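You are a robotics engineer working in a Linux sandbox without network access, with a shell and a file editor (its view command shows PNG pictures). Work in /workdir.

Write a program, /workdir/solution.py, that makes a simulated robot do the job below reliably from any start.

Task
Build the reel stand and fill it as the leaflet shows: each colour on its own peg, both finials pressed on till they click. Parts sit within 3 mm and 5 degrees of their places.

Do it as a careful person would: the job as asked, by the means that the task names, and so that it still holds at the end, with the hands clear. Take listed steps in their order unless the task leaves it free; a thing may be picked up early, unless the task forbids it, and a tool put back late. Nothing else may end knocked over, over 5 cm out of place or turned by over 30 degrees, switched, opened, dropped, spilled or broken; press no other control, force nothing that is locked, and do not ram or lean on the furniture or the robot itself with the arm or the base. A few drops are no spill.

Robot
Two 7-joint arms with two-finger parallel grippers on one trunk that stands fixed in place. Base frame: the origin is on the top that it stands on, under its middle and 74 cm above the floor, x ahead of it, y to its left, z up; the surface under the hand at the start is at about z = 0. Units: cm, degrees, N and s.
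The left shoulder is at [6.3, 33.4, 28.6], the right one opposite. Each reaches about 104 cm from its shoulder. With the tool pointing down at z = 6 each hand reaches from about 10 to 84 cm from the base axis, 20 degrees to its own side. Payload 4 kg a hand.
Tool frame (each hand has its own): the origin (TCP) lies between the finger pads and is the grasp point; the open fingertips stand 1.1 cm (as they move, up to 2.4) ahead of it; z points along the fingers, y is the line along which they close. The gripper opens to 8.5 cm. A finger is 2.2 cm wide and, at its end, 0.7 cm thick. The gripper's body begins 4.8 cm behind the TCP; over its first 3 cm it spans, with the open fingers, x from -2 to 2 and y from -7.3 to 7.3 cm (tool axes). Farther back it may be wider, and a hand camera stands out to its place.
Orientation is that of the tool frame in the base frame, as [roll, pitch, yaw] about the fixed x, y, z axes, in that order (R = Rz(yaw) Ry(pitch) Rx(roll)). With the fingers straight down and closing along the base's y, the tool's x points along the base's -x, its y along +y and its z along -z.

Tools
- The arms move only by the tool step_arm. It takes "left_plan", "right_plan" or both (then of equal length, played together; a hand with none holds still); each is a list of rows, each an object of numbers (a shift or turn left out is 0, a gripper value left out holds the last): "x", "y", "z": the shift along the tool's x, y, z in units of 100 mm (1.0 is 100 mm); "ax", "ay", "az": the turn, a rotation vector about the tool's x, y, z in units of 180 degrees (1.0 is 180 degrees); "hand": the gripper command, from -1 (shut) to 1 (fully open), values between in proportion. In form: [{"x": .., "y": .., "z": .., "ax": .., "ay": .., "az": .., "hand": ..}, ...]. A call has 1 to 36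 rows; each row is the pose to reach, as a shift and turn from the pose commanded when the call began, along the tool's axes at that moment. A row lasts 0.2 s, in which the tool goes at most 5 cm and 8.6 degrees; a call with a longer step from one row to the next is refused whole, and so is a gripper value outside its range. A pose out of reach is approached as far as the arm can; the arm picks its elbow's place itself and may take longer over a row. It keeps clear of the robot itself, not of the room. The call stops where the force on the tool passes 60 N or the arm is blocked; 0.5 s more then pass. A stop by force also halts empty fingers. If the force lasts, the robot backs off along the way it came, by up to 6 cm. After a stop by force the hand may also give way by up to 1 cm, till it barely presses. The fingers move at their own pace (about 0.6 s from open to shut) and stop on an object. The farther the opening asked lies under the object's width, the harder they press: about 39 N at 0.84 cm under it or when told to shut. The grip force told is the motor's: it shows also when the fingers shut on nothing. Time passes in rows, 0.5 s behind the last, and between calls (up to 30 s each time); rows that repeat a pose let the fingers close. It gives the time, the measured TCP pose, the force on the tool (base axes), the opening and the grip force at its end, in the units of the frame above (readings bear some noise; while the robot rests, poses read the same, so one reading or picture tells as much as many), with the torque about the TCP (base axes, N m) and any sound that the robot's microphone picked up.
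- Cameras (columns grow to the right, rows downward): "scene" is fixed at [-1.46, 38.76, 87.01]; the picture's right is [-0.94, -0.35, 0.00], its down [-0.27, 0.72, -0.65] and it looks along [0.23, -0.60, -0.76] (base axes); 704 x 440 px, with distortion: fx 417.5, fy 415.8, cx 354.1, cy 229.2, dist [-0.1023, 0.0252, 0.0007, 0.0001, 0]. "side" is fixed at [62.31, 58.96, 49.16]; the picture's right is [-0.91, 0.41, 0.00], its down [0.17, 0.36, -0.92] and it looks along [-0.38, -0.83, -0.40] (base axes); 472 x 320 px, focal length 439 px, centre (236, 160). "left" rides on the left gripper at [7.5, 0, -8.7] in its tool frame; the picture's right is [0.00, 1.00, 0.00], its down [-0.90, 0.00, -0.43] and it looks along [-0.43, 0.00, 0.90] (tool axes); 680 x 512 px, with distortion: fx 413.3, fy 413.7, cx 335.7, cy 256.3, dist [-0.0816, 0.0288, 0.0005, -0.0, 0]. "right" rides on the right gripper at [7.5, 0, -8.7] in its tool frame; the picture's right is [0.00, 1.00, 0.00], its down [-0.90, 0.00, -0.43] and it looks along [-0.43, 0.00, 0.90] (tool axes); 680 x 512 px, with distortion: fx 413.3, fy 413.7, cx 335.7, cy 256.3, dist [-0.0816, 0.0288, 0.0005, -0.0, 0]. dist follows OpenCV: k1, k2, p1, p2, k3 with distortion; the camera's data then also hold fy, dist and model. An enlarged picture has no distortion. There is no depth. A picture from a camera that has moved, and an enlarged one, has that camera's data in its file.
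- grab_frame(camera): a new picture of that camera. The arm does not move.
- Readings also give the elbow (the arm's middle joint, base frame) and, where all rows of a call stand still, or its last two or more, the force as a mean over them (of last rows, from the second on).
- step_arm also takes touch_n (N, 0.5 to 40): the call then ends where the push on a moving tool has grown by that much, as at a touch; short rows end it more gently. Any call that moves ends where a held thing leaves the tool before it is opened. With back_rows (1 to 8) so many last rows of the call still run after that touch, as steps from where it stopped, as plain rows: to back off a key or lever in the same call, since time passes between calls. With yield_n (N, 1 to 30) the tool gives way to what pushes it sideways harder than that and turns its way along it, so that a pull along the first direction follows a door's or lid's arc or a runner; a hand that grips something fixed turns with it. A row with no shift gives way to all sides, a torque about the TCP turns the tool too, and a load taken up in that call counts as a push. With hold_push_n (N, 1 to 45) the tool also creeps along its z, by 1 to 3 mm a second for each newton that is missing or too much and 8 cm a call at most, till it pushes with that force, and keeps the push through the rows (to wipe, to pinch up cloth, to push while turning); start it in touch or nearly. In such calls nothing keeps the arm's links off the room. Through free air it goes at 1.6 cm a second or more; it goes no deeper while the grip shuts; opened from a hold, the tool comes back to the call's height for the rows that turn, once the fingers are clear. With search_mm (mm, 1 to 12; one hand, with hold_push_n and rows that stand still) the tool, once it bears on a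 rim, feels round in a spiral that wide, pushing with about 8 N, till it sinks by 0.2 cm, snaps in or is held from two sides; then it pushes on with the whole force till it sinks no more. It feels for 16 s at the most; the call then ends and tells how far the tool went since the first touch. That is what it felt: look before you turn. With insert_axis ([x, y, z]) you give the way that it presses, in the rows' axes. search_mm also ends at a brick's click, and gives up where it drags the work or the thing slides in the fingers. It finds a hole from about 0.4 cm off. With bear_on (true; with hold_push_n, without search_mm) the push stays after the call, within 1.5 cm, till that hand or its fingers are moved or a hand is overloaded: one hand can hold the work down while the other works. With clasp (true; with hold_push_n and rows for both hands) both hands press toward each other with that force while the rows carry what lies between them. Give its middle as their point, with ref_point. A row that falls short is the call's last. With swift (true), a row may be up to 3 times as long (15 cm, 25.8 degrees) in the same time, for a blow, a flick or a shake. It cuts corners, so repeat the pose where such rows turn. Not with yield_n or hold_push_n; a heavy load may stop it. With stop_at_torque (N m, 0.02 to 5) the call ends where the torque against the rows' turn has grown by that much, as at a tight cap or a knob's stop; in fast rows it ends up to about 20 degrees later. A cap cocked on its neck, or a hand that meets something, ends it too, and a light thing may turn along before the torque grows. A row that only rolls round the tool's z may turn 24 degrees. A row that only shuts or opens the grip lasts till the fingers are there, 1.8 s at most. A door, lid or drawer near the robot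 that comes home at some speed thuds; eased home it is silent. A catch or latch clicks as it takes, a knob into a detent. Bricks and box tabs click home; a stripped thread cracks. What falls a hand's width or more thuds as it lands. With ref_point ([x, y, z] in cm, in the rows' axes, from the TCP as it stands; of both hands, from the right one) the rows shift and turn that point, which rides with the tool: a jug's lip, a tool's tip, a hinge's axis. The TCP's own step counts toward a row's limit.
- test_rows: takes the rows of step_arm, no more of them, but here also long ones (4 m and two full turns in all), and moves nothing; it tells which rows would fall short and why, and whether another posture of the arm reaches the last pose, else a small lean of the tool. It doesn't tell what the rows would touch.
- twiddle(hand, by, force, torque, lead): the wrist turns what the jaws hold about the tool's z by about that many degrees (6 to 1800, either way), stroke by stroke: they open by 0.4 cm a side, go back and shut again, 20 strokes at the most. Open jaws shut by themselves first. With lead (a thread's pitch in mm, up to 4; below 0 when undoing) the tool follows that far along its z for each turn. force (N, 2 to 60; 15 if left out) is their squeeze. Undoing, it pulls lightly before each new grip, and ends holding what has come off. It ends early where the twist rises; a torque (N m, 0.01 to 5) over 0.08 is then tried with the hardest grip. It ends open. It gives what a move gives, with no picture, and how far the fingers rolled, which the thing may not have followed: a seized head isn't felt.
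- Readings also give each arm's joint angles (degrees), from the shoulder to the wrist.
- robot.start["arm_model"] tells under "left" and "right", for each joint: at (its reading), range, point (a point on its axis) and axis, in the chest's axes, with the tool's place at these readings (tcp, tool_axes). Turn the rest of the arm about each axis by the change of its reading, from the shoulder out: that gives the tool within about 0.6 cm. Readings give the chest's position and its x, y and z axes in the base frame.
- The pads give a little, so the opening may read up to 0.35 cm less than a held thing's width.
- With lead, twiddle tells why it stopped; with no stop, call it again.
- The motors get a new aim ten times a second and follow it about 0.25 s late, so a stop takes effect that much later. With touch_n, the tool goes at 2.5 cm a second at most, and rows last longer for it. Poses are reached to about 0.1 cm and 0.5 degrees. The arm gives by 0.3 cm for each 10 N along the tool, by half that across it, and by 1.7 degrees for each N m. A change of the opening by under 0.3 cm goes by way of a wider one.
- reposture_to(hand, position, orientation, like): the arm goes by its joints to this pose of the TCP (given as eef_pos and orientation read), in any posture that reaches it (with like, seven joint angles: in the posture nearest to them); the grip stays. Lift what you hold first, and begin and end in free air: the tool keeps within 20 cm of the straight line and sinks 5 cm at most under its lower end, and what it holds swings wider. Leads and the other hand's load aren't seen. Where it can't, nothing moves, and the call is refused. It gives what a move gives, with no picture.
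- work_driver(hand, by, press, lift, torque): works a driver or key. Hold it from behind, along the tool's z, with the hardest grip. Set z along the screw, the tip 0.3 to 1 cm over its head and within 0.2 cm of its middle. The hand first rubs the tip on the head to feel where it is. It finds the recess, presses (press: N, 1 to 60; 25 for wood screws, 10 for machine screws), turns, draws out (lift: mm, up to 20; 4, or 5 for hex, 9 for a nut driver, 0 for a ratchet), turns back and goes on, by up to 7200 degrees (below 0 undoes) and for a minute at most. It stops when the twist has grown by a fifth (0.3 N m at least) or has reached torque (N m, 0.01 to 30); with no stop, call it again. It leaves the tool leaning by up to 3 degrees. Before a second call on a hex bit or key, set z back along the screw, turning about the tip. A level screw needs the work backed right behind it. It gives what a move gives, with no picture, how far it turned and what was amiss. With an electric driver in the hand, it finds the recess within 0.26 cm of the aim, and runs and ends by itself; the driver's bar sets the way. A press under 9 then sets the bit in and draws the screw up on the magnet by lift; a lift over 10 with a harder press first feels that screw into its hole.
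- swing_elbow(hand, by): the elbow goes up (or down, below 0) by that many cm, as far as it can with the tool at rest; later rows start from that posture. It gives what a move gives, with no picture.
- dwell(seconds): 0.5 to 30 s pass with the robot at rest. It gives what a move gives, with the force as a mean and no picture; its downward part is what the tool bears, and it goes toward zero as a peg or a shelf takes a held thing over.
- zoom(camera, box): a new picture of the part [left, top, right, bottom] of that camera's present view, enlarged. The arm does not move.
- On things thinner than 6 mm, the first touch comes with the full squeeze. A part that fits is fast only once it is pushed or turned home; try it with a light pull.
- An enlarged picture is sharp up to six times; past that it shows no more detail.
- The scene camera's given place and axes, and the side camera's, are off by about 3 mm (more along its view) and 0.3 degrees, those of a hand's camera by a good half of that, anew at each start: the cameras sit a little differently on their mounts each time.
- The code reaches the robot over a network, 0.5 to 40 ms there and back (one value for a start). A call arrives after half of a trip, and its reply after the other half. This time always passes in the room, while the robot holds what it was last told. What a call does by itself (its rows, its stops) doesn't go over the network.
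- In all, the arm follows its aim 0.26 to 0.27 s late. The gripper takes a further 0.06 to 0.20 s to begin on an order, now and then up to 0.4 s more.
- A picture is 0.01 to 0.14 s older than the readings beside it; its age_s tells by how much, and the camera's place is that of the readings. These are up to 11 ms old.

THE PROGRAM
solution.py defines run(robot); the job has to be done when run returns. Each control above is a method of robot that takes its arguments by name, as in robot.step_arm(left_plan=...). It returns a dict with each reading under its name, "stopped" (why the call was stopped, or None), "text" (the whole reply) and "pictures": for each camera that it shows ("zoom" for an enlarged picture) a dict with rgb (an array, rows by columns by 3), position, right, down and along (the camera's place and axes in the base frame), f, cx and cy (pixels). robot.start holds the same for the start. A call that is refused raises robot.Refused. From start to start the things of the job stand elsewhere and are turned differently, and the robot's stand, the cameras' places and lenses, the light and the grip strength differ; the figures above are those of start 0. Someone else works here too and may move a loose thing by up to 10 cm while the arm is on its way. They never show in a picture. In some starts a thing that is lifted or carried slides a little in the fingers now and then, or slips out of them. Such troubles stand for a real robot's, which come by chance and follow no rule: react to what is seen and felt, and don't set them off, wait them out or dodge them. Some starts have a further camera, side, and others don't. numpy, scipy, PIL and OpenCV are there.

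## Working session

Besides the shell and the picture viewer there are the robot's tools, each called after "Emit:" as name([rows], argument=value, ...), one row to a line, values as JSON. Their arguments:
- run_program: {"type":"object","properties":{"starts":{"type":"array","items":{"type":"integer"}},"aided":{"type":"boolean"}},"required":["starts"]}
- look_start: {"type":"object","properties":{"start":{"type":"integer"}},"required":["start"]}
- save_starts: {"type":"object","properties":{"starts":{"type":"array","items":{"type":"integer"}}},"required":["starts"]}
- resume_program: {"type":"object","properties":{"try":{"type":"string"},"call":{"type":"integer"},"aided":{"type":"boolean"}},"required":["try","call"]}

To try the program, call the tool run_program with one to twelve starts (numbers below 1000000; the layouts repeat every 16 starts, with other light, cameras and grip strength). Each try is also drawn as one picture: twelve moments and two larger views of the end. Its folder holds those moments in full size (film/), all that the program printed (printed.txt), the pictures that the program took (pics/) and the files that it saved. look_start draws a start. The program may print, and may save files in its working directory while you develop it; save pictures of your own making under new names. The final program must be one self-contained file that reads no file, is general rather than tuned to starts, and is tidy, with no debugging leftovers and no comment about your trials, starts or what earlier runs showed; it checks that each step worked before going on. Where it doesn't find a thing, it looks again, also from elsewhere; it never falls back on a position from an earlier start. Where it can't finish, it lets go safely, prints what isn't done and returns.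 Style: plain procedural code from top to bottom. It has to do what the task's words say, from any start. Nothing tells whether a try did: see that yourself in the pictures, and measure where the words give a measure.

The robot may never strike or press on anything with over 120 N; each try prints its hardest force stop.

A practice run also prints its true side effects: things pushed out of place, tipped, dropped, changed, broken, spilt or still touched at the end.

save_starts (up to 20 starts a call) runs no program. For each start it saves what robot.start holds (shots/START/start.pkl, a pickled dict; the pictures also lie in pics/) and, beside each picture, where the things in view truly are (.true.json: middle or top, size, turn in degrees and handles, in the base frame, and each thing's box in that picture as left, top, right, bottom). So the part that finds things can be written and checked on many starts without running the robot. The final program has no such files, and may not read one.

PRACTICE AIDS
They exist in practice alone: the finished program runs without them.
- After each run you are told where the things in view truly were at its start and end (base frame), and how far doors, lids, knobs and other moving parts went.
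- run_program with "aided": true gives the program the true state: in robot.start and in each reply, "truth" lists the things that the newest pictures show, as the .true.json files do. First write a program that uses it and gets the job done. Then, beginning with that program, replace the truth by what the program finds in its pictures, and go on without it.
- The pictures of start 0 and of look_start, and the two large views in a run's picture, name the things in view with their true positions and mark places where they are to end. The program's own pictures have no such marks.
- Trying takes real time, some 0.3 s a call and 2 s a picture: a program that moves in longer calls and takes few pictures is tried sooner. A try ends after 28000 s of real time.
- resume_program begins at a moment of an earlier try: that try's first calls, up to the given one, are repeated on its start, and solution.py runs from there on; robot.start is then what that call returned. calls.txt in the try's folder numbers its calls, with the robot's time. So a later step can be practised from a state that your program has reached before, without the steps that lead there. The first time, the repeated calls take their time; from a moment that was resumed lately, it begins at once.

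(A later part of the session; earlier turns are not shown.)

View /workdir/view/p.png

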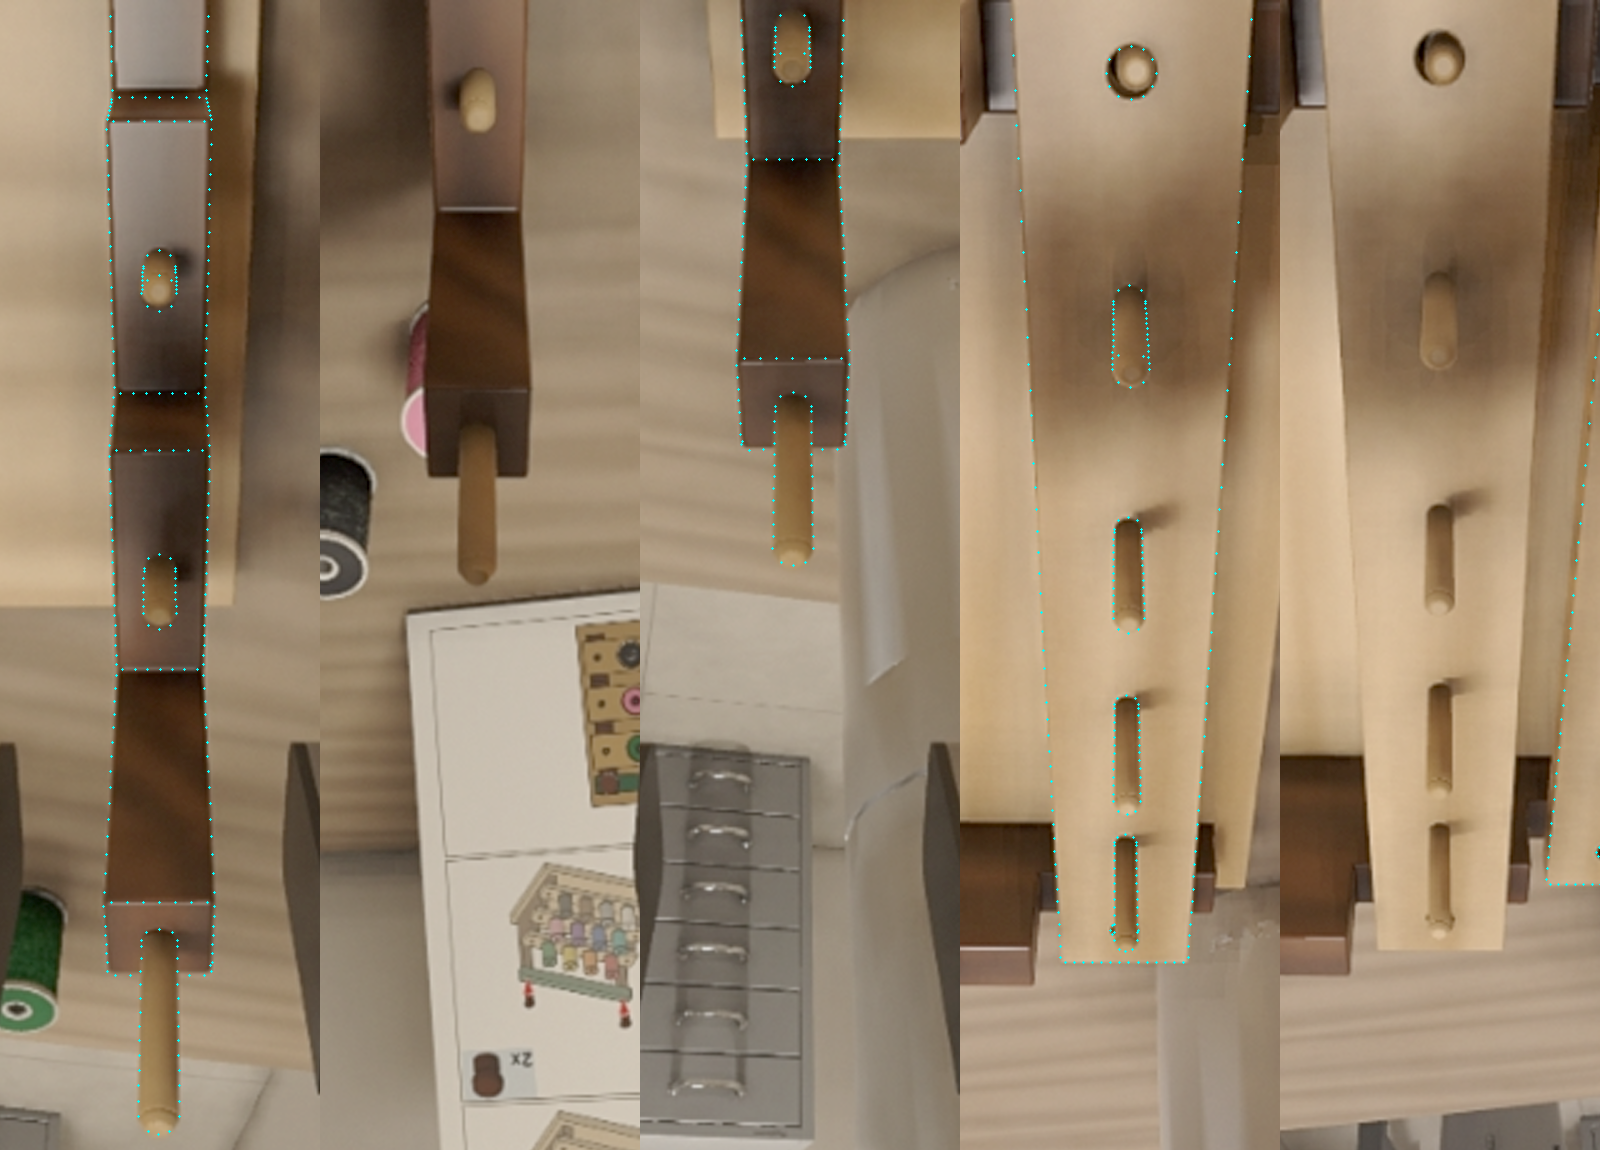

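```bash
cd /workdir && wc -l src/* && ls dev runs | head -150
```

```text
   70 src/10_geometry.py
  103 src/15_parts.py
  326 src/20_arms.py
  206 src/30_pictures.py
  237 src/40_finding.py
  125 src/50_survey.py
   94 src/60_planning.py
  168 src/70_handling.py
  129 src/80_begin.py
 1458 total
dev:
both.sh
build.py
cal3.pkl
collect.py
core.py
ed.py
found0.pkl
found1.pkl
found10.pkl
found11.pkl
found12.pkl
found13.pkl
found14.pkl
found15.pkl
found2.pkl
found3.pkl
found4.pkl
found5.pkl
found6.pkl
found7.pkl
found8.pkl
found9.pkl
kin_test.py
lib0.py
lib1.py
logs.py
mock.py
mont.py
ov.py
pv.py
st.py
sv.py
t1.py
t10.py
t11.py
t12.py
t13.py
t14.py
t15.py
t16.py
t17.py
t2.py
t3.py
t4.py
t5.py
t6.py
t7.py
t8.py
t9.py
tr.py
tt.py
vis0.py
wrap.py
x_fin.py
x_survey.py

runs:
002_start0
003_start0
004_start3
005_start3
006_start3
007_start10
007_start4
008_start0
008_start1
008_start10
008_start11
008_start2
008_start3
008_start4
008_start5
008_start6
008_start7
008_start8
008_start9
009_start12
009_start13
009_start14
009_start15
010_start0
011_start0
012_start0
012_start2
012_start4
013_start0
013_start10
013_start13
013_start2
013_start4
013_start7
```

```bash
cd /workdir && cat src/00* src/10* src/15* 2>/dev/null
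```

```text
"""Builds the reel stand and fills it as its leaflet shows.

Lengths are in cm and angles in degrees; a pose is a 4 x 4 matrix. The parts are found in the hand
cameras' pictures by fitting their edges, every grasp and way is checked against a model of the arms
and of the room, and every step is checked by sight before the next one begins.
"""
import cv2
import numpy as np
from scipy.optimize import linear_sum_assignment
from scipy.spatial.transform import Rotation

# ------------------------------------------------------------------------------------------ poses


def shift(x=0.0, y=0.0, z=0.0):
    pose = np.eye(4)
    pose[:3, 3] = x, y, z
    return pose


def turn(x=0.0, y=0.0, z=0.0):
    """The pose turned by this rotation vector."""
    pose = np.eye(4)
    pose[:3, :3] = cv2.Rodrigues(np.radians([x, y, z]))[0]
    return pose


def swung(pose, yaw):
    """The pose turned about the upright through its origin."""
    return shift(*pose[:3, 3]) @ turn(z=yaw) @ shift(*-pose[:3, 3]) @ pose


def inverse(pose):
    return np.linalg.inv(pose)


def carry(pose, points):
    return np.asarray(points, float) @ pose[:3, :3].T + pose[:3, 3]


def unit(vectors):
    return vectors / (np.linalg.norm(vectors, axis=-1, keepdims=True) + 1e-12)


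def wrap(angle):
    return (angle + 180) % 360 - 180


def bearing(x, y):
    return np.degrees(np.arctan2(y, x))


def turn_of(pose):
    return Rotation.from_matrix(pose[:3, :3]).as_rotvec(degrees=True)


def angle_between(a, b):
    return np.degrees(np.arccos(np.clip(np.sum(unit(np.asarray(a)) * unit(np.asarray(b)), -1), -1, 1)))


def gap_between(a, b):
    return np.linalg.norm(a[:3, 3] - b[:3, 3])


def blend(a, b, share):
    """The pose that lies this share of the straight way from a to b."""
    step = inverse(a) @ b
    return a @ shift(*share * step[:3, 3]) @ turn(*share * turn_of(step))


# ------------------------------------------------------------------------------------------ parts
# A solid is (middle, half sizes, 1 for an upright cylinder or 0 for a box). An edge sample is (point,
# direction, radius, shade): with a radius it stands for the outline of a round thing about that point,
# and its shade tells which side is the lighter one, if that is known.
# The stand's x runs to the right and its y to the back, as seen from its front.

# The reels in the leaflet's order, by rows from the top left, each with its label's tint: the logarithms
# of red over green, of blue over green, and of its brightness over that of the reel's white rim.
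TINTS = {"red": (0.96, -0.04, -0.66), "orange": (0.62, -0.68, -0.46), "yellow": (0.18, -1.02, -0.3),
         "green": (-0.49, -0.43, -0.68), "teal": (-0.73, -0.03, -0.53), "blue": (-0.16, 0.54, -0.64),
         "purple": (0.39, 0.55, -0.54), "pink": (0.45, 0.12, -0.15), "white": (0.05, -0.06, 0.0),
         "grey": (0.05, -0.06, -0.3), "brown": (0.36, -0.29, -0.78), "black": (0.05, -0.06, -1.0)}
SLOT_X, SLOT_FLOOR, BASE_TOP = 10.5, 1.0, 1.8
STEPS = ((4.0, 7.5), (-1.0, 5.0), (-6.0, 2.5))
POST_Y, POST_TOP, PIN_TOP, PIN_LENGTH = 7.5, 13.5, 16.8, 1.7
PEGS_X = (-6.9, -2.3, 2.3, 6.9)
RAIL_TOP, PEG_TOP, BAR_TOP, REEL_TOP, REEL_RADIUS = 1.2, 4.4, 2.2, 4.4, 1.45
KNOB_Z, KNOB_RADIUS, NECK_RADIUS = 1.8, 1.08, 0.89


def box(x0, x1, y0, y1, z0, z1):
    return [(x0 + x1) / 2, (y0 + y1) / 2, (z0 + z1) / 2, (x1 - x0) / 2, (y1 - y0) / 2, (z1 - z0) / 2, 0]


def cylinder(x, y, radius, z0, z1):
    return [x, y, (z0 + z1) / 2, radius, radius, (z1 - z0) / 2, 1]


def line(a, b, spacing=0.4, radius=0.0, shade=0):
    a, b = np.array(a, float), np.array(b, float)
    count = max(2, int(round(np.linalg.norm(b - a) / spacing)))
    return np.array([[*a + (i + 0.5) / count * (b - a), *unit(b - a), radius, shade] for i in range(count)])


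def oblong(x0, x1, y0, y1, z, shade=0):
    corners = [(x0, y0, z), (x1, y0, z), (x1, y1, z), (x0, y1, z)]
    return np.vstack([line(corners[i - 1], corners[i], 0.5 if size > 6 else 0.25, shade=shade)
                      for i, size in enumerate((y1 - y0, x1 - x0) * 2)])


def ring(x, y, z, radius, count, shade=0, bulge=0.0):
    return np.array([[x + radius * np.cos(a), y + radius * np.sin(a), z, -np.sin(a), np.cos(a), 0, bulge, shade]
                     for a in np.arange(count) * 2 * np.pi / count])


def rod(x, y, radius, z0, z1):
    return np.vstack([line((x, y, z0), (x, y, z1), 0.25, side * radius) for side in (-1, 1)])


def peg(x, y, radius, z0, z1):
    return np.vstack([rod(x, y, radius, z0, z1 - 0.3), ring(x, y, z0, radius, 8), ring(x, y, z1 - 0.2, radius - 0.2, 8, 0, 0.2)])


SOLIDS = {
    "base": np.array([box(-12.5, 12.5, -9.7, 9.7, 0, BASE_TOP)]),
    "cheek": np.array([box(-0.9, 0.9, y - 2.5, 8.5, 0, z) for y, z in STEPS]
                      + [box(-0.9, 0.9, 6.5, 8.5, 0, POST_TOP), cylinder(0, POST_Y, 0.3, POST_TOP, PIN_TOP - 0.15)]
                      + [cylinder(0, y, 0.3, z, z + PIN_LENGTH - 0.15) for y, z in STEPS]),
    "rail": np.array([box(-12, 12, -1.8, 1.8, 0, RAIL_TOP)]
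                     + [cylinder(x, 0, 0.275, RAIL_TOP, PEG_TOP - 0.15) for x in PEGS_X]),
    "bar": np.array([box(-12, 12, -0.9, 0.9, 0, BAR_TOP)]),
    "reel": np.array([cylinder(0, 0, 1.38, 0, REEL_TOP), cylinder(0, 0, REEL_RADIUS, 4.2, REEL_TOP)]),
    "finial": np.array([cylinder(0, 0, NECK_RADIUS, 0, 2.25), cylinder(0, 0, 1.06, 1.7, 1.9),
                        cylinder(0, 0, 0.45, 2.2, 2.6)]),
    "leaflet": np.array([box(x + 0.6, 16, -20.9, 20.9, 0, 1.73 * x + 1) for x in np.arange(0, 15.5, 1.25)]),
}
EDGES = {
    "base": np.vstack([oblong(-12.5, 12.5, -9.7, 9.7, BASE_TOP, 1)]
                      + [oblong(x - 0.96, x + 0.96, -8.56, 8.56, BASE_TOP, -1) for x in (-SLOT_X, SLOT_X)]),
    "cheek": np.vstack([oblong(-0.9, 0.9, y - 2.5, y + 2.5, z) for y, z in STEPS]
                       + [oblong(-0.9, 0.9, 6.5, 8.5, POST_TOP), peg(0, POST_Y, 0.3, POST_TOP, PIN_TOP)]
                       + [peg(0, y, 0.3, z, z + PIN_LENGTH) for y, z in STEPS]
                       + [line((x, y, low), (x, y, high)) for x in (-0.9, 0.9)
                          for y, low, high in ((-8.5, 0.5, 2.5), (-3.5, 2.5, 5.0), (1.5, 5.0, 7.5),
                                               (6.5, 7.5, POST_TOP), (8.5, 0.5, POST_TOP))]),
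    "rail": np.vstack([oblong(-12, 12, -1.8, 1.8, RAIL_TOP)]
                      + [ring(x, 0, RAIL_TOP, 0.38, 12, -1) for x in (-SLOT_X, SLOT_X)]
                      + [peg(x, 0, 0.275, RAIL_TOP, PEG_TOP) for x in PEGS_X]),
    "bar": np.vstack([oblong(-12, 12, -0.9, 0.9, BAR_TOP)]
                     + [ring(x, 0, BAR_TOP, 0.38, 16, -1) for x in (-SLOT_X, SLOT_X)]),
    "reel": np.vstack([ring(0, 0, 4.3, 1.35, 44, 1, 0.14), ring(0, 0, REEL_TOP, 1.355, 20, -1),
                       ring(0, 0, REEL_TOP, 0.53, 12, 1), ring(0, 0, REEL_TOP, 0.4, 20, -1),
                       ring(0, 0, 0.2, 1.395, 32, -1), ring(0, 0, 0.1, 1.35, 16, 0, 0.14), rod(0, 0, 1.395, 0.5, 3.9)]),
    "finial": np.vstack([ring(0, 0, KNOB_Z, KNOB_RADIUS - 0.82, 48, bulge=0.82), ring(0, 0, 0, NECK_RADIUS, 32, -1),
                         rod(0, 0, NECK_RADIUS, 0.1, 1.1)]),
    "leaflet": np.vstack([line((0, -21, 0.2), (0, 21, 0.2), 0.6, shade=-1)]
                         + [line((0, y, 0.2), (9, y, 15.8), 0.8) for y in (-21, 21)]),
}
# The edges of the fully open fingers, in the tool's frame.
FINGER_EDGES = np.vstack([line((x0, side * y0, z0), (x1, side * y1, z1), 0.1) for side in (-1, 1)
                          for x0, x1, y0, y1, z0, z1 in
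                          ((1.06, 1.06, 4.42, 4.88, 1.19, 1.19), (1.06, 1.06, 4.5, 4.88, -2.58, -2.58),
                           (1.06, 1.06, 4.96, 4.96, -2.4, 0.95), (-1.06, -1.06, 4.255, 4.255, -2.3, 0.7),
                           (-0.7, 0.7, 4.3, 4.3, 1.19, 1.19))])

OUTLINES = {kind: level[::len(level) // 100 + 1] for kind, edges in EDGES.items()
            for level in [edges[(edges[:, 5] == 0) & (edges[:, 6] == 0)]]}
OUTLINES.update(reel=np.vstack([ring(0, 0, REEL_TOP, REEL_RADIUS, 40, 1), ring(0, 0, REEL_TOP, 0.39, 16, -1)]),
                finial=ring(0, 0, KNOB_Z, KNOB_RADIUS + 0.05, 32, -1))
YAWS = {"base": range(0, 180, 2), "cheek": range(0, 360, 2), "rail": range(0, 180, 2), "bar": range(0, 180, 2),
        "reel": [0], "finial": [0], "leaflet": range(-40, 41)}
COUNTS = {"base": 1, "cheek": 2, "rail": 3, "bar": 1, "reel": 12, "finial": 2}
ROUND = ("reel", "finial")
```

```bash
cd /workdir && cat src/20* src/30*
```

```text
# ------------------------------------------------------------------------------------------ arm model

SIDES = {"left": 1, "right": -1}
OTHER = {"left": "right", "right": "left"}
UPPER_ARM, FOREARM, HAND_LENGTH, FULL_OPENING = 42.08, 31.44, 30.95, 8.5
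JOINT_LOW = np.array([-165, -35, -170, 14, -120, 14, -167])
JOINT_HIGH = np.array([165, 110, 170, 141, 120, 113, 167])
DOWNWARD = turn(x=180)
MOUNT = shift(7.5, 0, -8.7) @ turn(y=-25.5) @ turn(z=90)
TRUNK = np.array([cylinder(0, 0, 6.0, 0, 11), box(-11, 5, -4, 4, 6, 13), cylinder(-1, 0, 3.5, 0, 100)]
                 + [cylinder(6, y, 5.0, 0, 22) for y in (-33, 33)]
                 + [cylinder(6, y, 7.5, 21, 34) for y in (-33, 33)])

# What is known of the arms, of the parts, and of the room around them.
ARMS, THINGS, WORLD = {}, [], {}


def shoulder(hand):
    return np.array([6.0, 33.0 * SIDES[hand], 28.6])


def tool_pose(point, heading, pitch=0.0):
    """The tool with its camera toward heading; with a pitch of 25 the camera looks straight down."""
    return shift(*point) @ turn(z=heading) @ turn(y=-pitch) @ DOWNWARD


def postures(hand, poses):
    """Joint angles, elbows and wrists for these tool poses, with the elbow up."""
    wrist = poses[:, :3, 3] - HAND_LENGTH * poses[:, :3, 2]
    reach = wrist - shoulder(hand)
    length = np.linalg.norm(reach, axis=1)
    bend = np.arccos(np.clip((length ** 2 - UPPER_ARM ** 2 - FOREARM ** 2) / (2 * UPPER_ARM * FOREARM), -1, 1))
    swing = np.arctan2(reach[:, 1], reach[:, 0])
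    lean = np.arccos(reach[:, 2] / length) - np.arctan2(FOREARM * np.sin(bend), UPPER_ARM + FOREARM * np.cos(bend))
    outward, up = np.c_[np.cos(swing), np.sin(swing), 0 * swing], np.array([0, 0, 1.0])
    elbow = shoulder(hand) + UPPER_ARM * (np.sin(lean)[:, None] * outward + np.cos(lean)[:, None] * up)
    along = np.sin(lean + bend)[:, None] * outward + np.cos(lean + bend)[:, None] * up
    across = np.cross(up, outward)
    rest = np.stack([np.cross(across, along), across, along], 1) @ poses[:, :3, :3]
    side = SIDES[hand]
    joints = np.c_[-side * swing, lean, 0 * swing, bend, side * np.arctan2(rest[:, 1, 2], rest[:, 0, 2]),
                   np.arccos(np.clip(rest[:, 2, 2], -1, 1)), side * np.arctan2(-rest[:, 2, 1], rest[:, 2, 0])]
    return np.degrees(joints), elbow, wrist


def joint_room(hand, poses):
    """For each pose, how many degrees the tightest joint has left."""
    joints = postures(hand, poses)[0]
    return np.minimum(joints - JOINT_LOW, JOINT_HIGH - joints).min(1)


def fingertip(opening):
    """How far the fingertips stand ahead of the tool's origin."""
    return np.sqrt(5.715 ** 2 - (opening / 2 - 0.5) ** 2) - 3.16


def finger_balls(opening):
    """The fingers and the palm as balls (middle, radius) in the tool's frame."""
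    half, tip = opening / 2, fingertip(opening)
    finger = [[x, half + 0.35, tip - z, 0.35] for x in (-0.8, 0, 0.8) for z in np.linspace(0.3, 3.4, 6)]
    finger += [[x, half + 0.95, tip - z, 0.4] for x in (-0.4, 0.4) for z in np.linspace(1.0, 3.6, 5)]
    for x in (-1, 0, 1):
        finger += [[0.7 * x, half + y, tip - z, 0.7] for y, z in ((0.7, 4.4), (1.7, 4.9))]
        for s in np.linspace(0, 1, 5):
            finger.append([(0.7 + 0.6 * s) * x, (half + 2.6) * (1 - s) + 6.2 * s, tip - 5.2 - 4.5 * s, 0.75])
            finger.append([(0.9 + 0.4 * s) * x, (half + 0.4) * (1 - s) + 1.4 * s, tip - 5.6 - 4.0 * s, 0.7])
    finger = np.array(finger)
    palm = [[0, y, z, 1.7] for y, z in ((-0.8, -6.5), (0.8, -6.5), (-2.6, -8.5), (2.6, -8.5))]
    return np.vstack([finger, finger * [1, -1, 1, 1], palm])


HAND_BALLS = np.array([[0, 0, -z, 4.7] for z in (12.5, 16, 20, 24)]
                      + [[-4.2, y, -z, 1.7] for y in (-0.8, 0.8) for z in (9.2, 11.4)]
                      + [[8.1, 0, -10, 2.7], [5.3, 0, -11.4, 1.5], [0, 0, -28, 6], [0, 0, -31, 7]]
                      + [[5.6, y, -15.5, 3.6] for y in (-2.2, 2.2)])


def part_balls(kind):
    """Balls that fill a part, in its own frame."""
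    balls = []
    for solid in SOLIDS[kind]:
        radius = solid[3:6].min()
        spans = [np.linspace(radius - half, half - radius, int(np.ceil((half - radius) / 0.7)) + 1)
                 for half in solid[3:6]]
        balls += [[*solid[:3] + offset, radius] for offset in np.stack(np.meshgrid(*spans), -1).reshape(-1, 3)]
    return np.array(balls)


def carried_balls(pose, balls):
    return np.c_[carry(pose, balls[:, :3]), balls[:, 3]]


def link_middles(hand, elbows, wrists):
    shares = np.linspace(0, 1, 7)[1:, None, None]
    return np.concatenate([shoulder(hand) + shares[2:] * (elbows - shoulder(hand)),
                           elbows + shares * (wrists - elbows)]).swapaxes(0, 1)


def arm_balls(hand):
    """The whole arm as it stands now."""
    arm, pose = ARMS[hand], hand_pose(hand)
    links = link_middles(hand, arm["elbow"][None], carry(pose, [[0, 0, -HAND_LENGTH]]))[0]
    gripper = np.vstack([HAND_BALLS, [[0, y, z, 3.5] for y in (-4, 4) for z in (-1, -6)]])
    return np.vstack([np.c_[links, np.full(len(links), 6.5)], carried_balls(pose, gripper)])


def distance_to(pose, solids, points):
    """The distance of each point from the nearest of these solids."""
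    local = (points - pose[:3, 3]) @ pose[:3, :3]
    nearest = np.full(points.shape[:-1], np.inf)
    for solid in solids:
        x, y, z = (np.abs(local[..., i] - solid[i]) for i in range(3))
        outside = [np.hypot(x, y) - solid[3], z - solid[5]] if solid[6] else [x - solid[3], y - solid[4], z - solid[5]]
        distance = np.sqrt(sum(np.maximum(o, 0) ** 2 for o in outside)) + np.minimum(np.maximum.reduce(outside), 0)
        nearest = np.minimum(nearest, distance)
    return nearest


def bodies(but=()):
    """Pose and solids of every part that stands or lies somewhere."""
    return [(thing["pose"], SOLIDS[thing["kind"]]) for thing in THINGS
            if thing["state"] in ("loose", "placed") and not any(thing is one for one in but)]


def held_bodies():
    return [(hand_pose(hand) @ arm["holds"]["in_hand"], SOLIDS[arm["holds"]["kind"]])
            for hand, arm in ARMS.items() if arm["holds"] is not None]


def room():
    return WORLD["leaflets"] + WORLD["walls"]


def obstacles(but=()):
    """All that hands and loads keep clear of, apart from the arms."""
    return bodies(but) + room() + WORLD["bounds"] + WORLD["unknown"] + [(np.eye(4), solid[None]) for solid in TRUNK]


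def clearance(hand, poses, opening, load=None, but=()):
    """For each pose, how near arm, hand and load come to anything (6 at most)."""
    balls = np.vstack([finger_balls(opening), HAND_BALLS] + ([] if load is None else [load]))
    _, elbows, wrists = postures(hand, poses)
    links = link_middles(hand, elbows, wrists)
    points = np.concatenate([balls[:, :3] @ poses[:, :3, :3].swapaxes(1, 2) + poses[:, None, :3, 3], links], 1)
    radii = np.broadcast_to(np.r_[balls[:, 3], np.full(links.shape[1], 6.5)], points.shape[:2])
    gaps = np.where(radii > 0.45, np.minimum(points[..., 2] - radii, 6.0), 6.0)
    other_arm = [(np.eye(4), np.array([cylinder(x, y, r, z - 0.8 * r, z + 0.8 * r)]))
                 for x, y, z, r in arm_balls(OTHER[hand]) if OTHER[hand] not in but]
    for pose, solids in obstacles(but) + other_arm:
        middles, spans = carry(pose, solids[:, :3]), solids[:, 3:6] @ np.abs(pose[:3, :3]).T
        low, high, slack = (middles - spans).min(0), (middles + spans).max(0), radii + gaps.min(1, keepdims=True)
        near = np.logical_and.reduce([(points[..., i] + slack > low[i]) & (points[..., i] - slack < high[i])
                                      for i in range(3)])
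        gaps[near] = np.minimum(gaps[near], distance_to(pose, solids, points[near]) - radii[near])
    return gaps.min(1)


# ------------------------------------------------------------------------------------------ moving


def note(reply):
    """Takes the readings of a reply into what is known of the arms."""
    for hand, arm in ARMS.items():
        arm["reading"] = shift(*reply[hand + "_eef_pos"])
        arm["reading"][:3, :3] = Rotation.from_euler("xyz", reply[hand + "_orientation"], degrees=True).as_matrix()
        arm.update(joints=np.array(reply[hand + "_joint angles"]), elbow=np.array(reply[hand + "_elbow"]),
                   opening=reply[hand + "_grip_width"])
        if arm["holds"] is not None and "snap" in str(reply.get("heard")):
            arm["holds"]["clicked"] = True
    return reply


def hand_pose(hand):
    """The tool's pose in the frame in which its camera sees the parts."""
    return shift(*-ARMS[hand]["bias"]) @ ARMS[hand]["reading"]


def follow(robot, hand, poses, opening=None, **options):
    """Moves through these poses, one to a row, and gives the last reply."""
    arm = ARMS[hand]
    for first in range(0, len(poses), 36):
        rows = []
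        for pose in poses[first:first + 36]:
            aim = shift(*arm["bias"]) @ pose
            step = inverse(arm["aim"]) @ aim
            rows.append(dict(zip(("x", "y", "z", "ax", "ay", "az"), np.r_[step[:3, 3] / 10, turn_of(step) / 180].tolist())))
            if opening is not None:
                rows[-1]["hand"] = float(np.clip(2 * opening / FULL_OPENING - 1, -1, 1))
        reply = note(robot.step_arm(**{hand + "_plan": rows}, **options))
        short = gap_between(aim, arm["reading"]) > 1.5 or np.linalg.norm(turn_of(inverse(aim) @ arm["reading"])) > 4
        if reply["stopped"] or short:
            arm["aim"] = arm["reading"]
            break
        arm["aim"] = aim
    return reply


def aimed_pose(hand):
    return shift(*-ARMS[hand]["bias"]) @ ARMS[hand]["aim"]


def paced(poses, pace):
    """Rows along a chain of poses that start and end gently and go pace cm a row at most."""
    costs = [max(gap_between(a, b) / pace, np.linalg.norm(turn_of(inverse(a) @ b)) / min(8.0, 4 * pace))
             for a, b in zip(poses, poses[1:])]
    marks = np.r_[0, np.cumsum(np.array(costs) + 1e-6)]
    count = 1
    while True:
        speeds = np.minimum(1, np.minimum(np.arange(count) + 0.7, np.arange(count)[::-1] + 0.5) / 3)
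        if speeds.sum() >= marks[-1]:
            break
        count += 1
    places = np.interp(np.cumsum(speeds) / speeds.sum() * marks[-1], marks, np.arange(len(marks)))
    before = np.minimum(places.astype(int), len(poses) - 2)
    return [blend(poses[i], poses[i + 1], place - i) for i, place in zip(before, places)]


def glide(robot, hand, goal, pace=2.0, **options):
    """Moves straight to the goal."""
    return follow(robot, hand, paced([aimed_pose(hand), goal], pace), **options)


def set_opening(robot, hand, opening):
    return follow(robot, hand, [aimed_pose(hand)] * 3, opening)


def settle(robot, hand, goal, swing=0.0):
    """Goes to a near pose by the joints, which ends more exactly than rows do.

    On the way the joints may swing by so many degrees toward the posture with the elbow up. Gives how far
    they have yet to go.
    """
    arm = ARMS[hand]
    aim = shift(*arm["bias"]) @ goal
    ahead = postures(hand, aim[None])[0][0] - arm["joints"]
    like = arm["joints"] + ahead * min(1, swing / np.abs(ahead).max())
    try:
        reply = note(robot.reposture_to(
            hand=hand, position=aim[:3, 3].tolist(), like=like.tolist(),
            orientation=Rotation.from_matrix(aim[:3, :3]).as_euler("xyz", degrees=True).tolist()))
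    except robot.Refused:
        glide(robot, hand, goal, 0.5)
        return 0.0
    arm["aim"] = arm["reading"] if reply["stopped"] else aim
    return 0.0 if reply["stopped"] else np.abs(ahead).max() - swing


def to_polar(hand, pose, last_joint):
    """A pose as bearing and distance from the arm's foot, height, two tilts, and spin as the wrist counts it."""
    x, y, _ = pose[:3, 3] - shoulder(hand)
    local = turn(z=-bearing(x, y)) @ pose
    tilt = unit(np.cross([0, 0, -1.0], local[:3, 2])) * angle_between([0, 0, -1.0], local[:3, 2])
    spin = bearing(*(turn(*-tilt) @ local)[:2, 0])
    near = -SIDES[hand] * last_joint
    return np.array([bearing(x, y), np.hypot(x, y), pose[2, 3], tilt[0], tilt[1], near + wrap(spin - near)])


def from_polar(hand, polar):
    return (shift(*shoulder(hand)[:2]) @ turn(z=polar[0]) @ shift(polar[1], 0, polar[2])
            @ turn(polar[3], polar[4]) @ turn(z=polar[5]) @ DOWNWARD)


def load_balls(hand):
    thing = ARMS[hand]["holds"]
    return None if thing is None else carried_balls(thing["in_hand"], part_balls(thing["kind"]))


def way_by(hand, a, b, height, bulge, least_room):
    """Legs (up, over, down) between two polar poses, at this height as far as the arm reaches it."""
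    count = int(max(gap_between(from_polar(hand, a), from_polar(hand, b)) / 2, np.abs(b - a)[[0, 3, 4, 5]].max() / 6))
    polars = np.linspace(a, b, count + 2)
    polars[:, 1] += bulge * np.sin(np.linspace(0, np.pi, count + 2))
    over = np.array([from_polar(hand, polar) for polar in polars])
    over[:, 2, 3] = np.maximum(polars[:, 2], height)
    floors = np.r_[a[2], np.full(count, min(a[2], b[2])), b[2]]
    for _ in range(30):
        tight = (joint_room(hand, over) < least_room) & (over[:, 2, 3] > floors)
        if not tight.any():
            break
        over[tight, 2, 3] = np.maximum(over[tight, 2, 3] - 1.5, floors[tight])
    up, down = ([shift(z=z - pose[2, 3]) @ pose for z in np.linspace(pose[2, 3], end, int((pose[2, 3] - end) / 2) + 2)]
                for pose, end in ((over[0], a[2]), (over[-1], b[2])))
    return [np.array(up[::-1]), over, np.array(down)]


def plan_way(hand, goal, opening):
    """The legs of a short way to the goal that keeps well clear of things, or None."""
    start, load = aimed_pose(hand), load_balls(hand)
    a = to_polar(hand, start, ARMS[hand]["joints"][6])
    b = to_polar(hand, goal, postures(hand, goal[None])[0][0, 6])
    least_gaps = np.minimum(clearance(hand, np.array([start, goal]), opening, load), 0.4) - 0.3
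    least_room = min(joint_room(hand, start[None])[0] - 1, -2)
    detours = sorted((rise + abs(bulge), rise, bulge) for rise in range(0, 44, 4) for bulge in (0, 8, -8, 16, -16))
    best, best_cost = None, np.inf
    for cost, rise, bulge in detours:
        if cost >= best_cost or least_gaps[1] < -0.3:
            break
        legs = way_by(hand, a, b, min(a[2], b[2]) + rise, bulge, least_room)
        poses = np.concatenate(legs)
        if joint_room(hand, poses).min() < least_room:
            continue
        gaps = clearance(hand, poses, opening, load)
        aside = np.linalg.norm(poses[:, None, :2, 3] - [start[:2, 3], goal[:2, 3]], axis=2)
        over = gaps[len(legs[0]):-len(legs[2])]
        cost += 4 * (np.maximum((4.0 if load is None else 3.0) - over, 0) ** 2).sum()
        if cost < best_cost and (gaps > np.minimum((least_gaps + 0.15 * aside).min(1), 0.5)).all():
            best, best_cost = legs, cost
    return best


def travel(robot, hand, goals, opening=None):
    """Goes to the first of the goals to which there is a free way. False if the arm doesn't arrive at one."""
    arm = ARMS[hand]
    for goal in goals:
        legs = plan_way(hand, goal, max(arm["opening"], opening or 0))
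        if legs is not None:
            rows = [row for leg in legs for row in paced(leg, 4.0 if arm["holds"] is None else 3.0)]
            if follow(robot, hand, rows, opening)["stopped"] or gap_between(hand_pose(hand), goal) > 2:
                return False
            for _ in range(6):
                if settle(robot, hand, goal, 15) < 3:
                    break
            return gap_between(hand_pose(hand), goal) < 0.5
        dbg("no way", hand, aimed_pose(hand)[:3, 3], goal[:3, 3])
    return False

# ------------------------------------------------------------------------------------------ pictures


def make_view(hand, picture):
    told = shift(*picture["position"])
    told[:3, :3] = Rotation.from_matrix(np.c_[picture["right"], picture["down"], picture["along"]]).as_matrix()
    view = {"hand": hand, "rgb": np.ascontiguousarray(picture["rgb"], np.uint8), "told": told,
            "focal": np.array([picture["f"], picture.get("fy", picture["f"])]),
            "middle": np.array([picture["cx"], picture["cy"]]), "dist": np.array(picture.get("dist", np.zeros(5)), float),
            "opening": ARMS[hand]["opening"], "other_arm": arm_balls(OTHER[hand])}
    return calibrated(view)


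def calibrated(view):
    arm = ARMS[view["hand"]]
    view["camera"] = shift(*arm["offset"]) @ view["told"] @ arm["mount"]
    view["tool"] = shift(*arm["offset"]) @ view["told"] @ inverse(MOUNT)
    view["edges"] = None
    return view


def look(robot, hand):
    """A picture of this hand's camera, once the arm is at rest."""
    note(robot.dwell(seconds=0.5))
    view = make_view(hand, robot.grab_frame(camera=hand)["pictures"][hand])
    ARMS[hand]["bias"] = ARMS[hand]["reading"][:3, 3] - view["tool"][:3, 3]
    return view


def to_pixels(view, points):
    """Pixels of points given in the camera's frame."""
    depth = np.maximum(points[..., 2], 0.01)
    x, y = np.clip(points[..., 0] / depth, -3, 3), np.clip(points[..., 1] / depth, -3, 3)
    k1, k2, p1, p2, k3 = view["dist"]
    square = np.minimum(x * x + y * y, 1.6)
    gain = 1 + square * (k1 + square * (k2 + square * k3))
    return np.stack([x * gain + 2 * p1 * x * y + p2 * (square + 2 * x * x),
                     y * gain + p1 * (square + 2 * y * y) + 2 * p2 * x * y], -1) * view["focal"] + view["middle"]


def project(view, points):
    return to_pixels(view, carry(inverse(view["camera"]), points))


def rays_through(view, pixels):
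    lens = np.array([[view["focal"][0], 0, view["middle"][0]], [0, view["focal"][1], view["middle"][1]], [0, 0, 1]])
    flat = cv2.undistortPoints(np.vstack([pixels, [0, 0]]).astype(float)[:, None], lens, view["dist"])[:-1, 0]
    return np.c_[flat, np.ones(len(flat))] @ view["camera"][:3, :3].T


def in_picture(view, pixels, border=4):
    height, width = view["rgb"].shape[:2]
    return (pixels >= border).all(-1) & (pixels < np.array([width, height]) - 1 - border).all(-1)


def sample(image, pixels, method=cv2.INTER_LINEAR):
    grid = pixels.reshape(-1, pixels.shape[-2], 2).astype(np.float32)
    values = cv2.remap(image, grid, None, method, borderMode=cv2.BORDER_REPLICATE)
    return values.reshape(pixels.shape[:-1] + image.shape[2:]).astype(np.float32)


def behind_solids(eye, points, pose, solids, margin):
    """Which points these solids, grown by the margin, hide from the eye."""
    back = inverse(pose)
    start = carry(back, points)
    ray = carry(back, eye) - start
    ray = np.where(np.abs(ray) < 1e-9, 1e-9, ray)
    hidden = np.zeros(len(points), bool)
    for solid in solids:
        offset, half = start - solid[:3], solid[3:6] + margin
        bounds = np.stack([(-half - offset) / ray, (half - offset) / ray])
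        enter, leave = bounds.min(0).max(1), bounds.max(0).min(1)
        if solid[6]:
            a, b = (ray[:, :2] ** 2).sum(1), (ray[:, :2] * offset[:, :2]).sum(1)
            root = np.sqrt(np.maximum(b * b - a * ((offset[:, :2] ** 2).sum(1) - half[0] ** 2), 0))
            enter, leave = np.maximum(enter, (-b - root) / a), np.minimum(leave, (-b + root) / a)
        hidden |= np.maximum(enter, 0) < np.minimum(leave, 1)
    return hidden


def behind_balls(eye, points, balls):
    ray, middles = points - eye, balls[:, :3] - eye
    along, square = ray @ middles.T, (ray ** 2).sum(1)[:, None]
    share = np.clip(along / square, 0, 1)
    return ((middles ** 2).sum(1) - 2 * share * along + share ** 2 * square < balls[:, 3] ** 2).any(1)


def unhidden(eye, points, others, margin):
    """Which points none of these bodies hides from the eye."""
    shown = np.ones(len(points), bool)
    rays = unit(points - eye)
    for pose, solids in others:
        middles = carry(pose, solids[:, :3]) - eye
        middle = middles.mean(0)
        size = (np.linalg.norm(middles - middle, axis=1) + np.linalg.norm(solids[:, 3:6] + margin, axis=1)).max()
        near = shown & (middle @ middle - (rays @ middle) ** 2 < size ** 2)
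        if near.any():
            shown[near] = ~behind_solids(eye, points[near], pose, solids, margin)
    return shown


def in_sight(view, points, others, margin=0.04):
    """Which points lie in the picture and behind neither the robot nor the other bodies."""
    eye = view["camera"][:3, 3]
    fingers = carried_balls(view["tool"], finger_balls(view["opening"]) + [0, 0, 0, 0.13])
    shown = in_picture(view, project(view, points))
    shown[shown] = unhidden(eye, points[shown], others, margin) & unhidden(eye, points[shown], [(np.eye(4), TRUNK)], -0.5)
    shown[shown] = ~behind_balls(eye, points[shown], np.vstack([fingers, view["other_arm"]]))
    return shown


# ------------------------------------------------------------------------------------------ fitting edges


def edge_points(edges, pose):
    """Points and directions of edge samples in a camera's frame, given the part's pose in that frame."""
    points, directions = carry(pose, edges[:, :3]), edges[:, 3:6] @ pose[:3, :3].T
    return points + edges[:, 6:7] * unit(np.cross(points, directions)), directions


def shown_edges(view, kind, pose, others):
    """The edge samples of a part that this view should show."""
    edges = EDGES[kind]
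    points = carry(view["camera"], edge_points(edges, inverse(view["camera"]) @ pose)[0])
    return edges[in_sight(view, points, others) & unhidden(view["camera"][:3, 3], points, [(pose, SOLIDS[kind])], -0.015)]


def find_edges(view, edges, pose, reach):
    """For each sample the picture's edge within reach (pixels): its pixel, its normal and its strength."""
    points, directions = edge_points(edges, pose)
    pixels = to_pixels(view, points)
    along = unit(to_pixels(view, points + 0.01 * directions) - pixels)
    normals = np.c_[along[:, 1], -along[:, 0]]
    steps = np.arange(-np.ceil(reach) - 1.5, np.ceil(reach) + 1.6, 0.5)
    grid = pixels[:, None] + steps[None, :, None] * normals[:, None]
    profile = np.sqrt(sum(sample(view["rgb"], grid + side * along[:, None], cv2.INTER_CUBIC)
                          for side in (-1.5, -0.5, 0.5, 1.5)) / 4 + 10)
    slope, steps = profile[:, 3:] - profile[:, :-3], steps[3:] - 0.75
    strength = np.linalg.norm(slope, axis=2) * (edges[:, 7:8] * slope.sum(2) >= 0)
    before, peak, after = strength[:, :-2], strength[:, 1:-1], strength[:, 2:]
    merit = np.minimum(peak, 2.5) * ((peak >= before) & (peak > after)) / (1 + (steps[1:-1] / reach) ** 2)
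    rows, best = np.arange(len(edges)), merit.argmax(1)
    before, peak, after = before[rows, best], peak[rows, best], after[rows, best]
    offsets = steps[1:-1][best] + 0.25 * np.clip((after - before) / (2 * peak - before - after + 1e-6), -1, 1)
    return pixels + offsets[:, None] * normals, normals, np.where(merit[rows, best] > 0, peak, 0)


def fit_edges(sightings, spread, reaches):
    """Finds the numbers (near zero, by spread) that lay edges best on pictures.

    A sighting is (view, edges, function from the numbers to the edges' pose in the camera's frame); reaches
    are the distances in cm over which edges are sought, round by round. Gives the numbers, their
    uncertainty, the share of the samples that lie on an edge, and the count of samples.
    """
    sightings = [sighting for sighting in sightings if len(sighting[1])]
    spread = np.array(spread, float)
    free = np.flatnonzero(spread)
    numbers, doubt = np.zeros(len(spread)), spread.copy()
    if not sightings:
        return numbers, doubt, 0.0, 0
    scales = [view["focal"][0] / np.median(carry(place(numbers), edges[:, :3])[:, 2]) for view, edges, place in sightings]
    for reach in reaches:
        found = [find_edges(view, edges, place(numbers), max(2.0, reach * scale))
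                 for (view, edges, place), scale in zip(sightings, scales)]

        def misses(values):
            return np.concatenate([((to_pixels(view, edge_points(edges, place(values))[0]) - pixels) * normals).sum(1)
                                   for (view, edges, place), (pixels, normals, _) in zip(sightings, found)])

        trust = np.clip((np.concatenate([strength for _, _, strength in found]) - 0.2) / 0.6, 0, 1)
        scale = np.concatenate([np.full(len(edges), s) for (_, edges, _), s in zip(sightings, scales)])
        miss = misses(numbers)
        slopes = np.stack([(misses(numbers + 1e-3 * np.eye(len(spread))[i]) - miss) / 1e-3 for i in free], 1)
        noise, change = np.maximum(0.6, 0.02 * scale), np.zeros(len(free))
        for narrowing in (1, 0.5, 0.3, 0.2, 0.2):
            width = np.maximum(noise, narrowing * reach * scale)
            weights = trust / (1 + ((miss + slopes @ change) / width) ** 2) ** 1.5 / noise ** 2
            normal = slopes.T @ (slopes * weights[:, None]) + np.diag(spread[free] ** -2.0)
            change = -np.linalg.solve(normal, slopes.T @ (weights * miss) + numbers[free] / spread[free] ** 2)
        numbers[free] += change
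    doubt[free] = np.sqrt(np.diag(np.linalg.inv(normal)))
    hits = trust * (np.abs(misses(numbers)) < np.maximum(1.0, 0.04 * scale))
    return numbers, doubt, hits.mean(), len(hits)


def nudged(pose, numbers, pivot):
    """The pose shifted and turned along the axes of the pivot frame."""
    return pivot @ shift(*numbers[:3]) @ turn(*numbers[3:6]) @ inverse(pivot) @ pose


def fit_parts(views, parts, others, pivot, spread, reaches):
    """Fits parts (kind, pose) that move as one. Gives their motion, and the rest as fit_edges does."""
    motion = np.eye(4)
    for rounds in (reaches, reaches[-2:]):
        sightings = []
        for view in views:
            back = inverse(view["camera"])
            for kind, pose in parts:
                mates = [(motion @ place, SOLIDS[mate]) for mate, place in parts if place is not pose]
                sightings.append((view, shown_edges(view, kind, motion @ pose, others + mates),
                                  lambda numbers, back=back, pose=motion @ pose, pivot=motion @ pivot:
                                  back @ nudged(pose, numbers, pivot)))
        numbers, doubt, share, count = fit_edges(sightings, spread, rounds)
        motion = nudged(motion, numbers, motion @ pivot)
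    return motion, doubt, share, count
```

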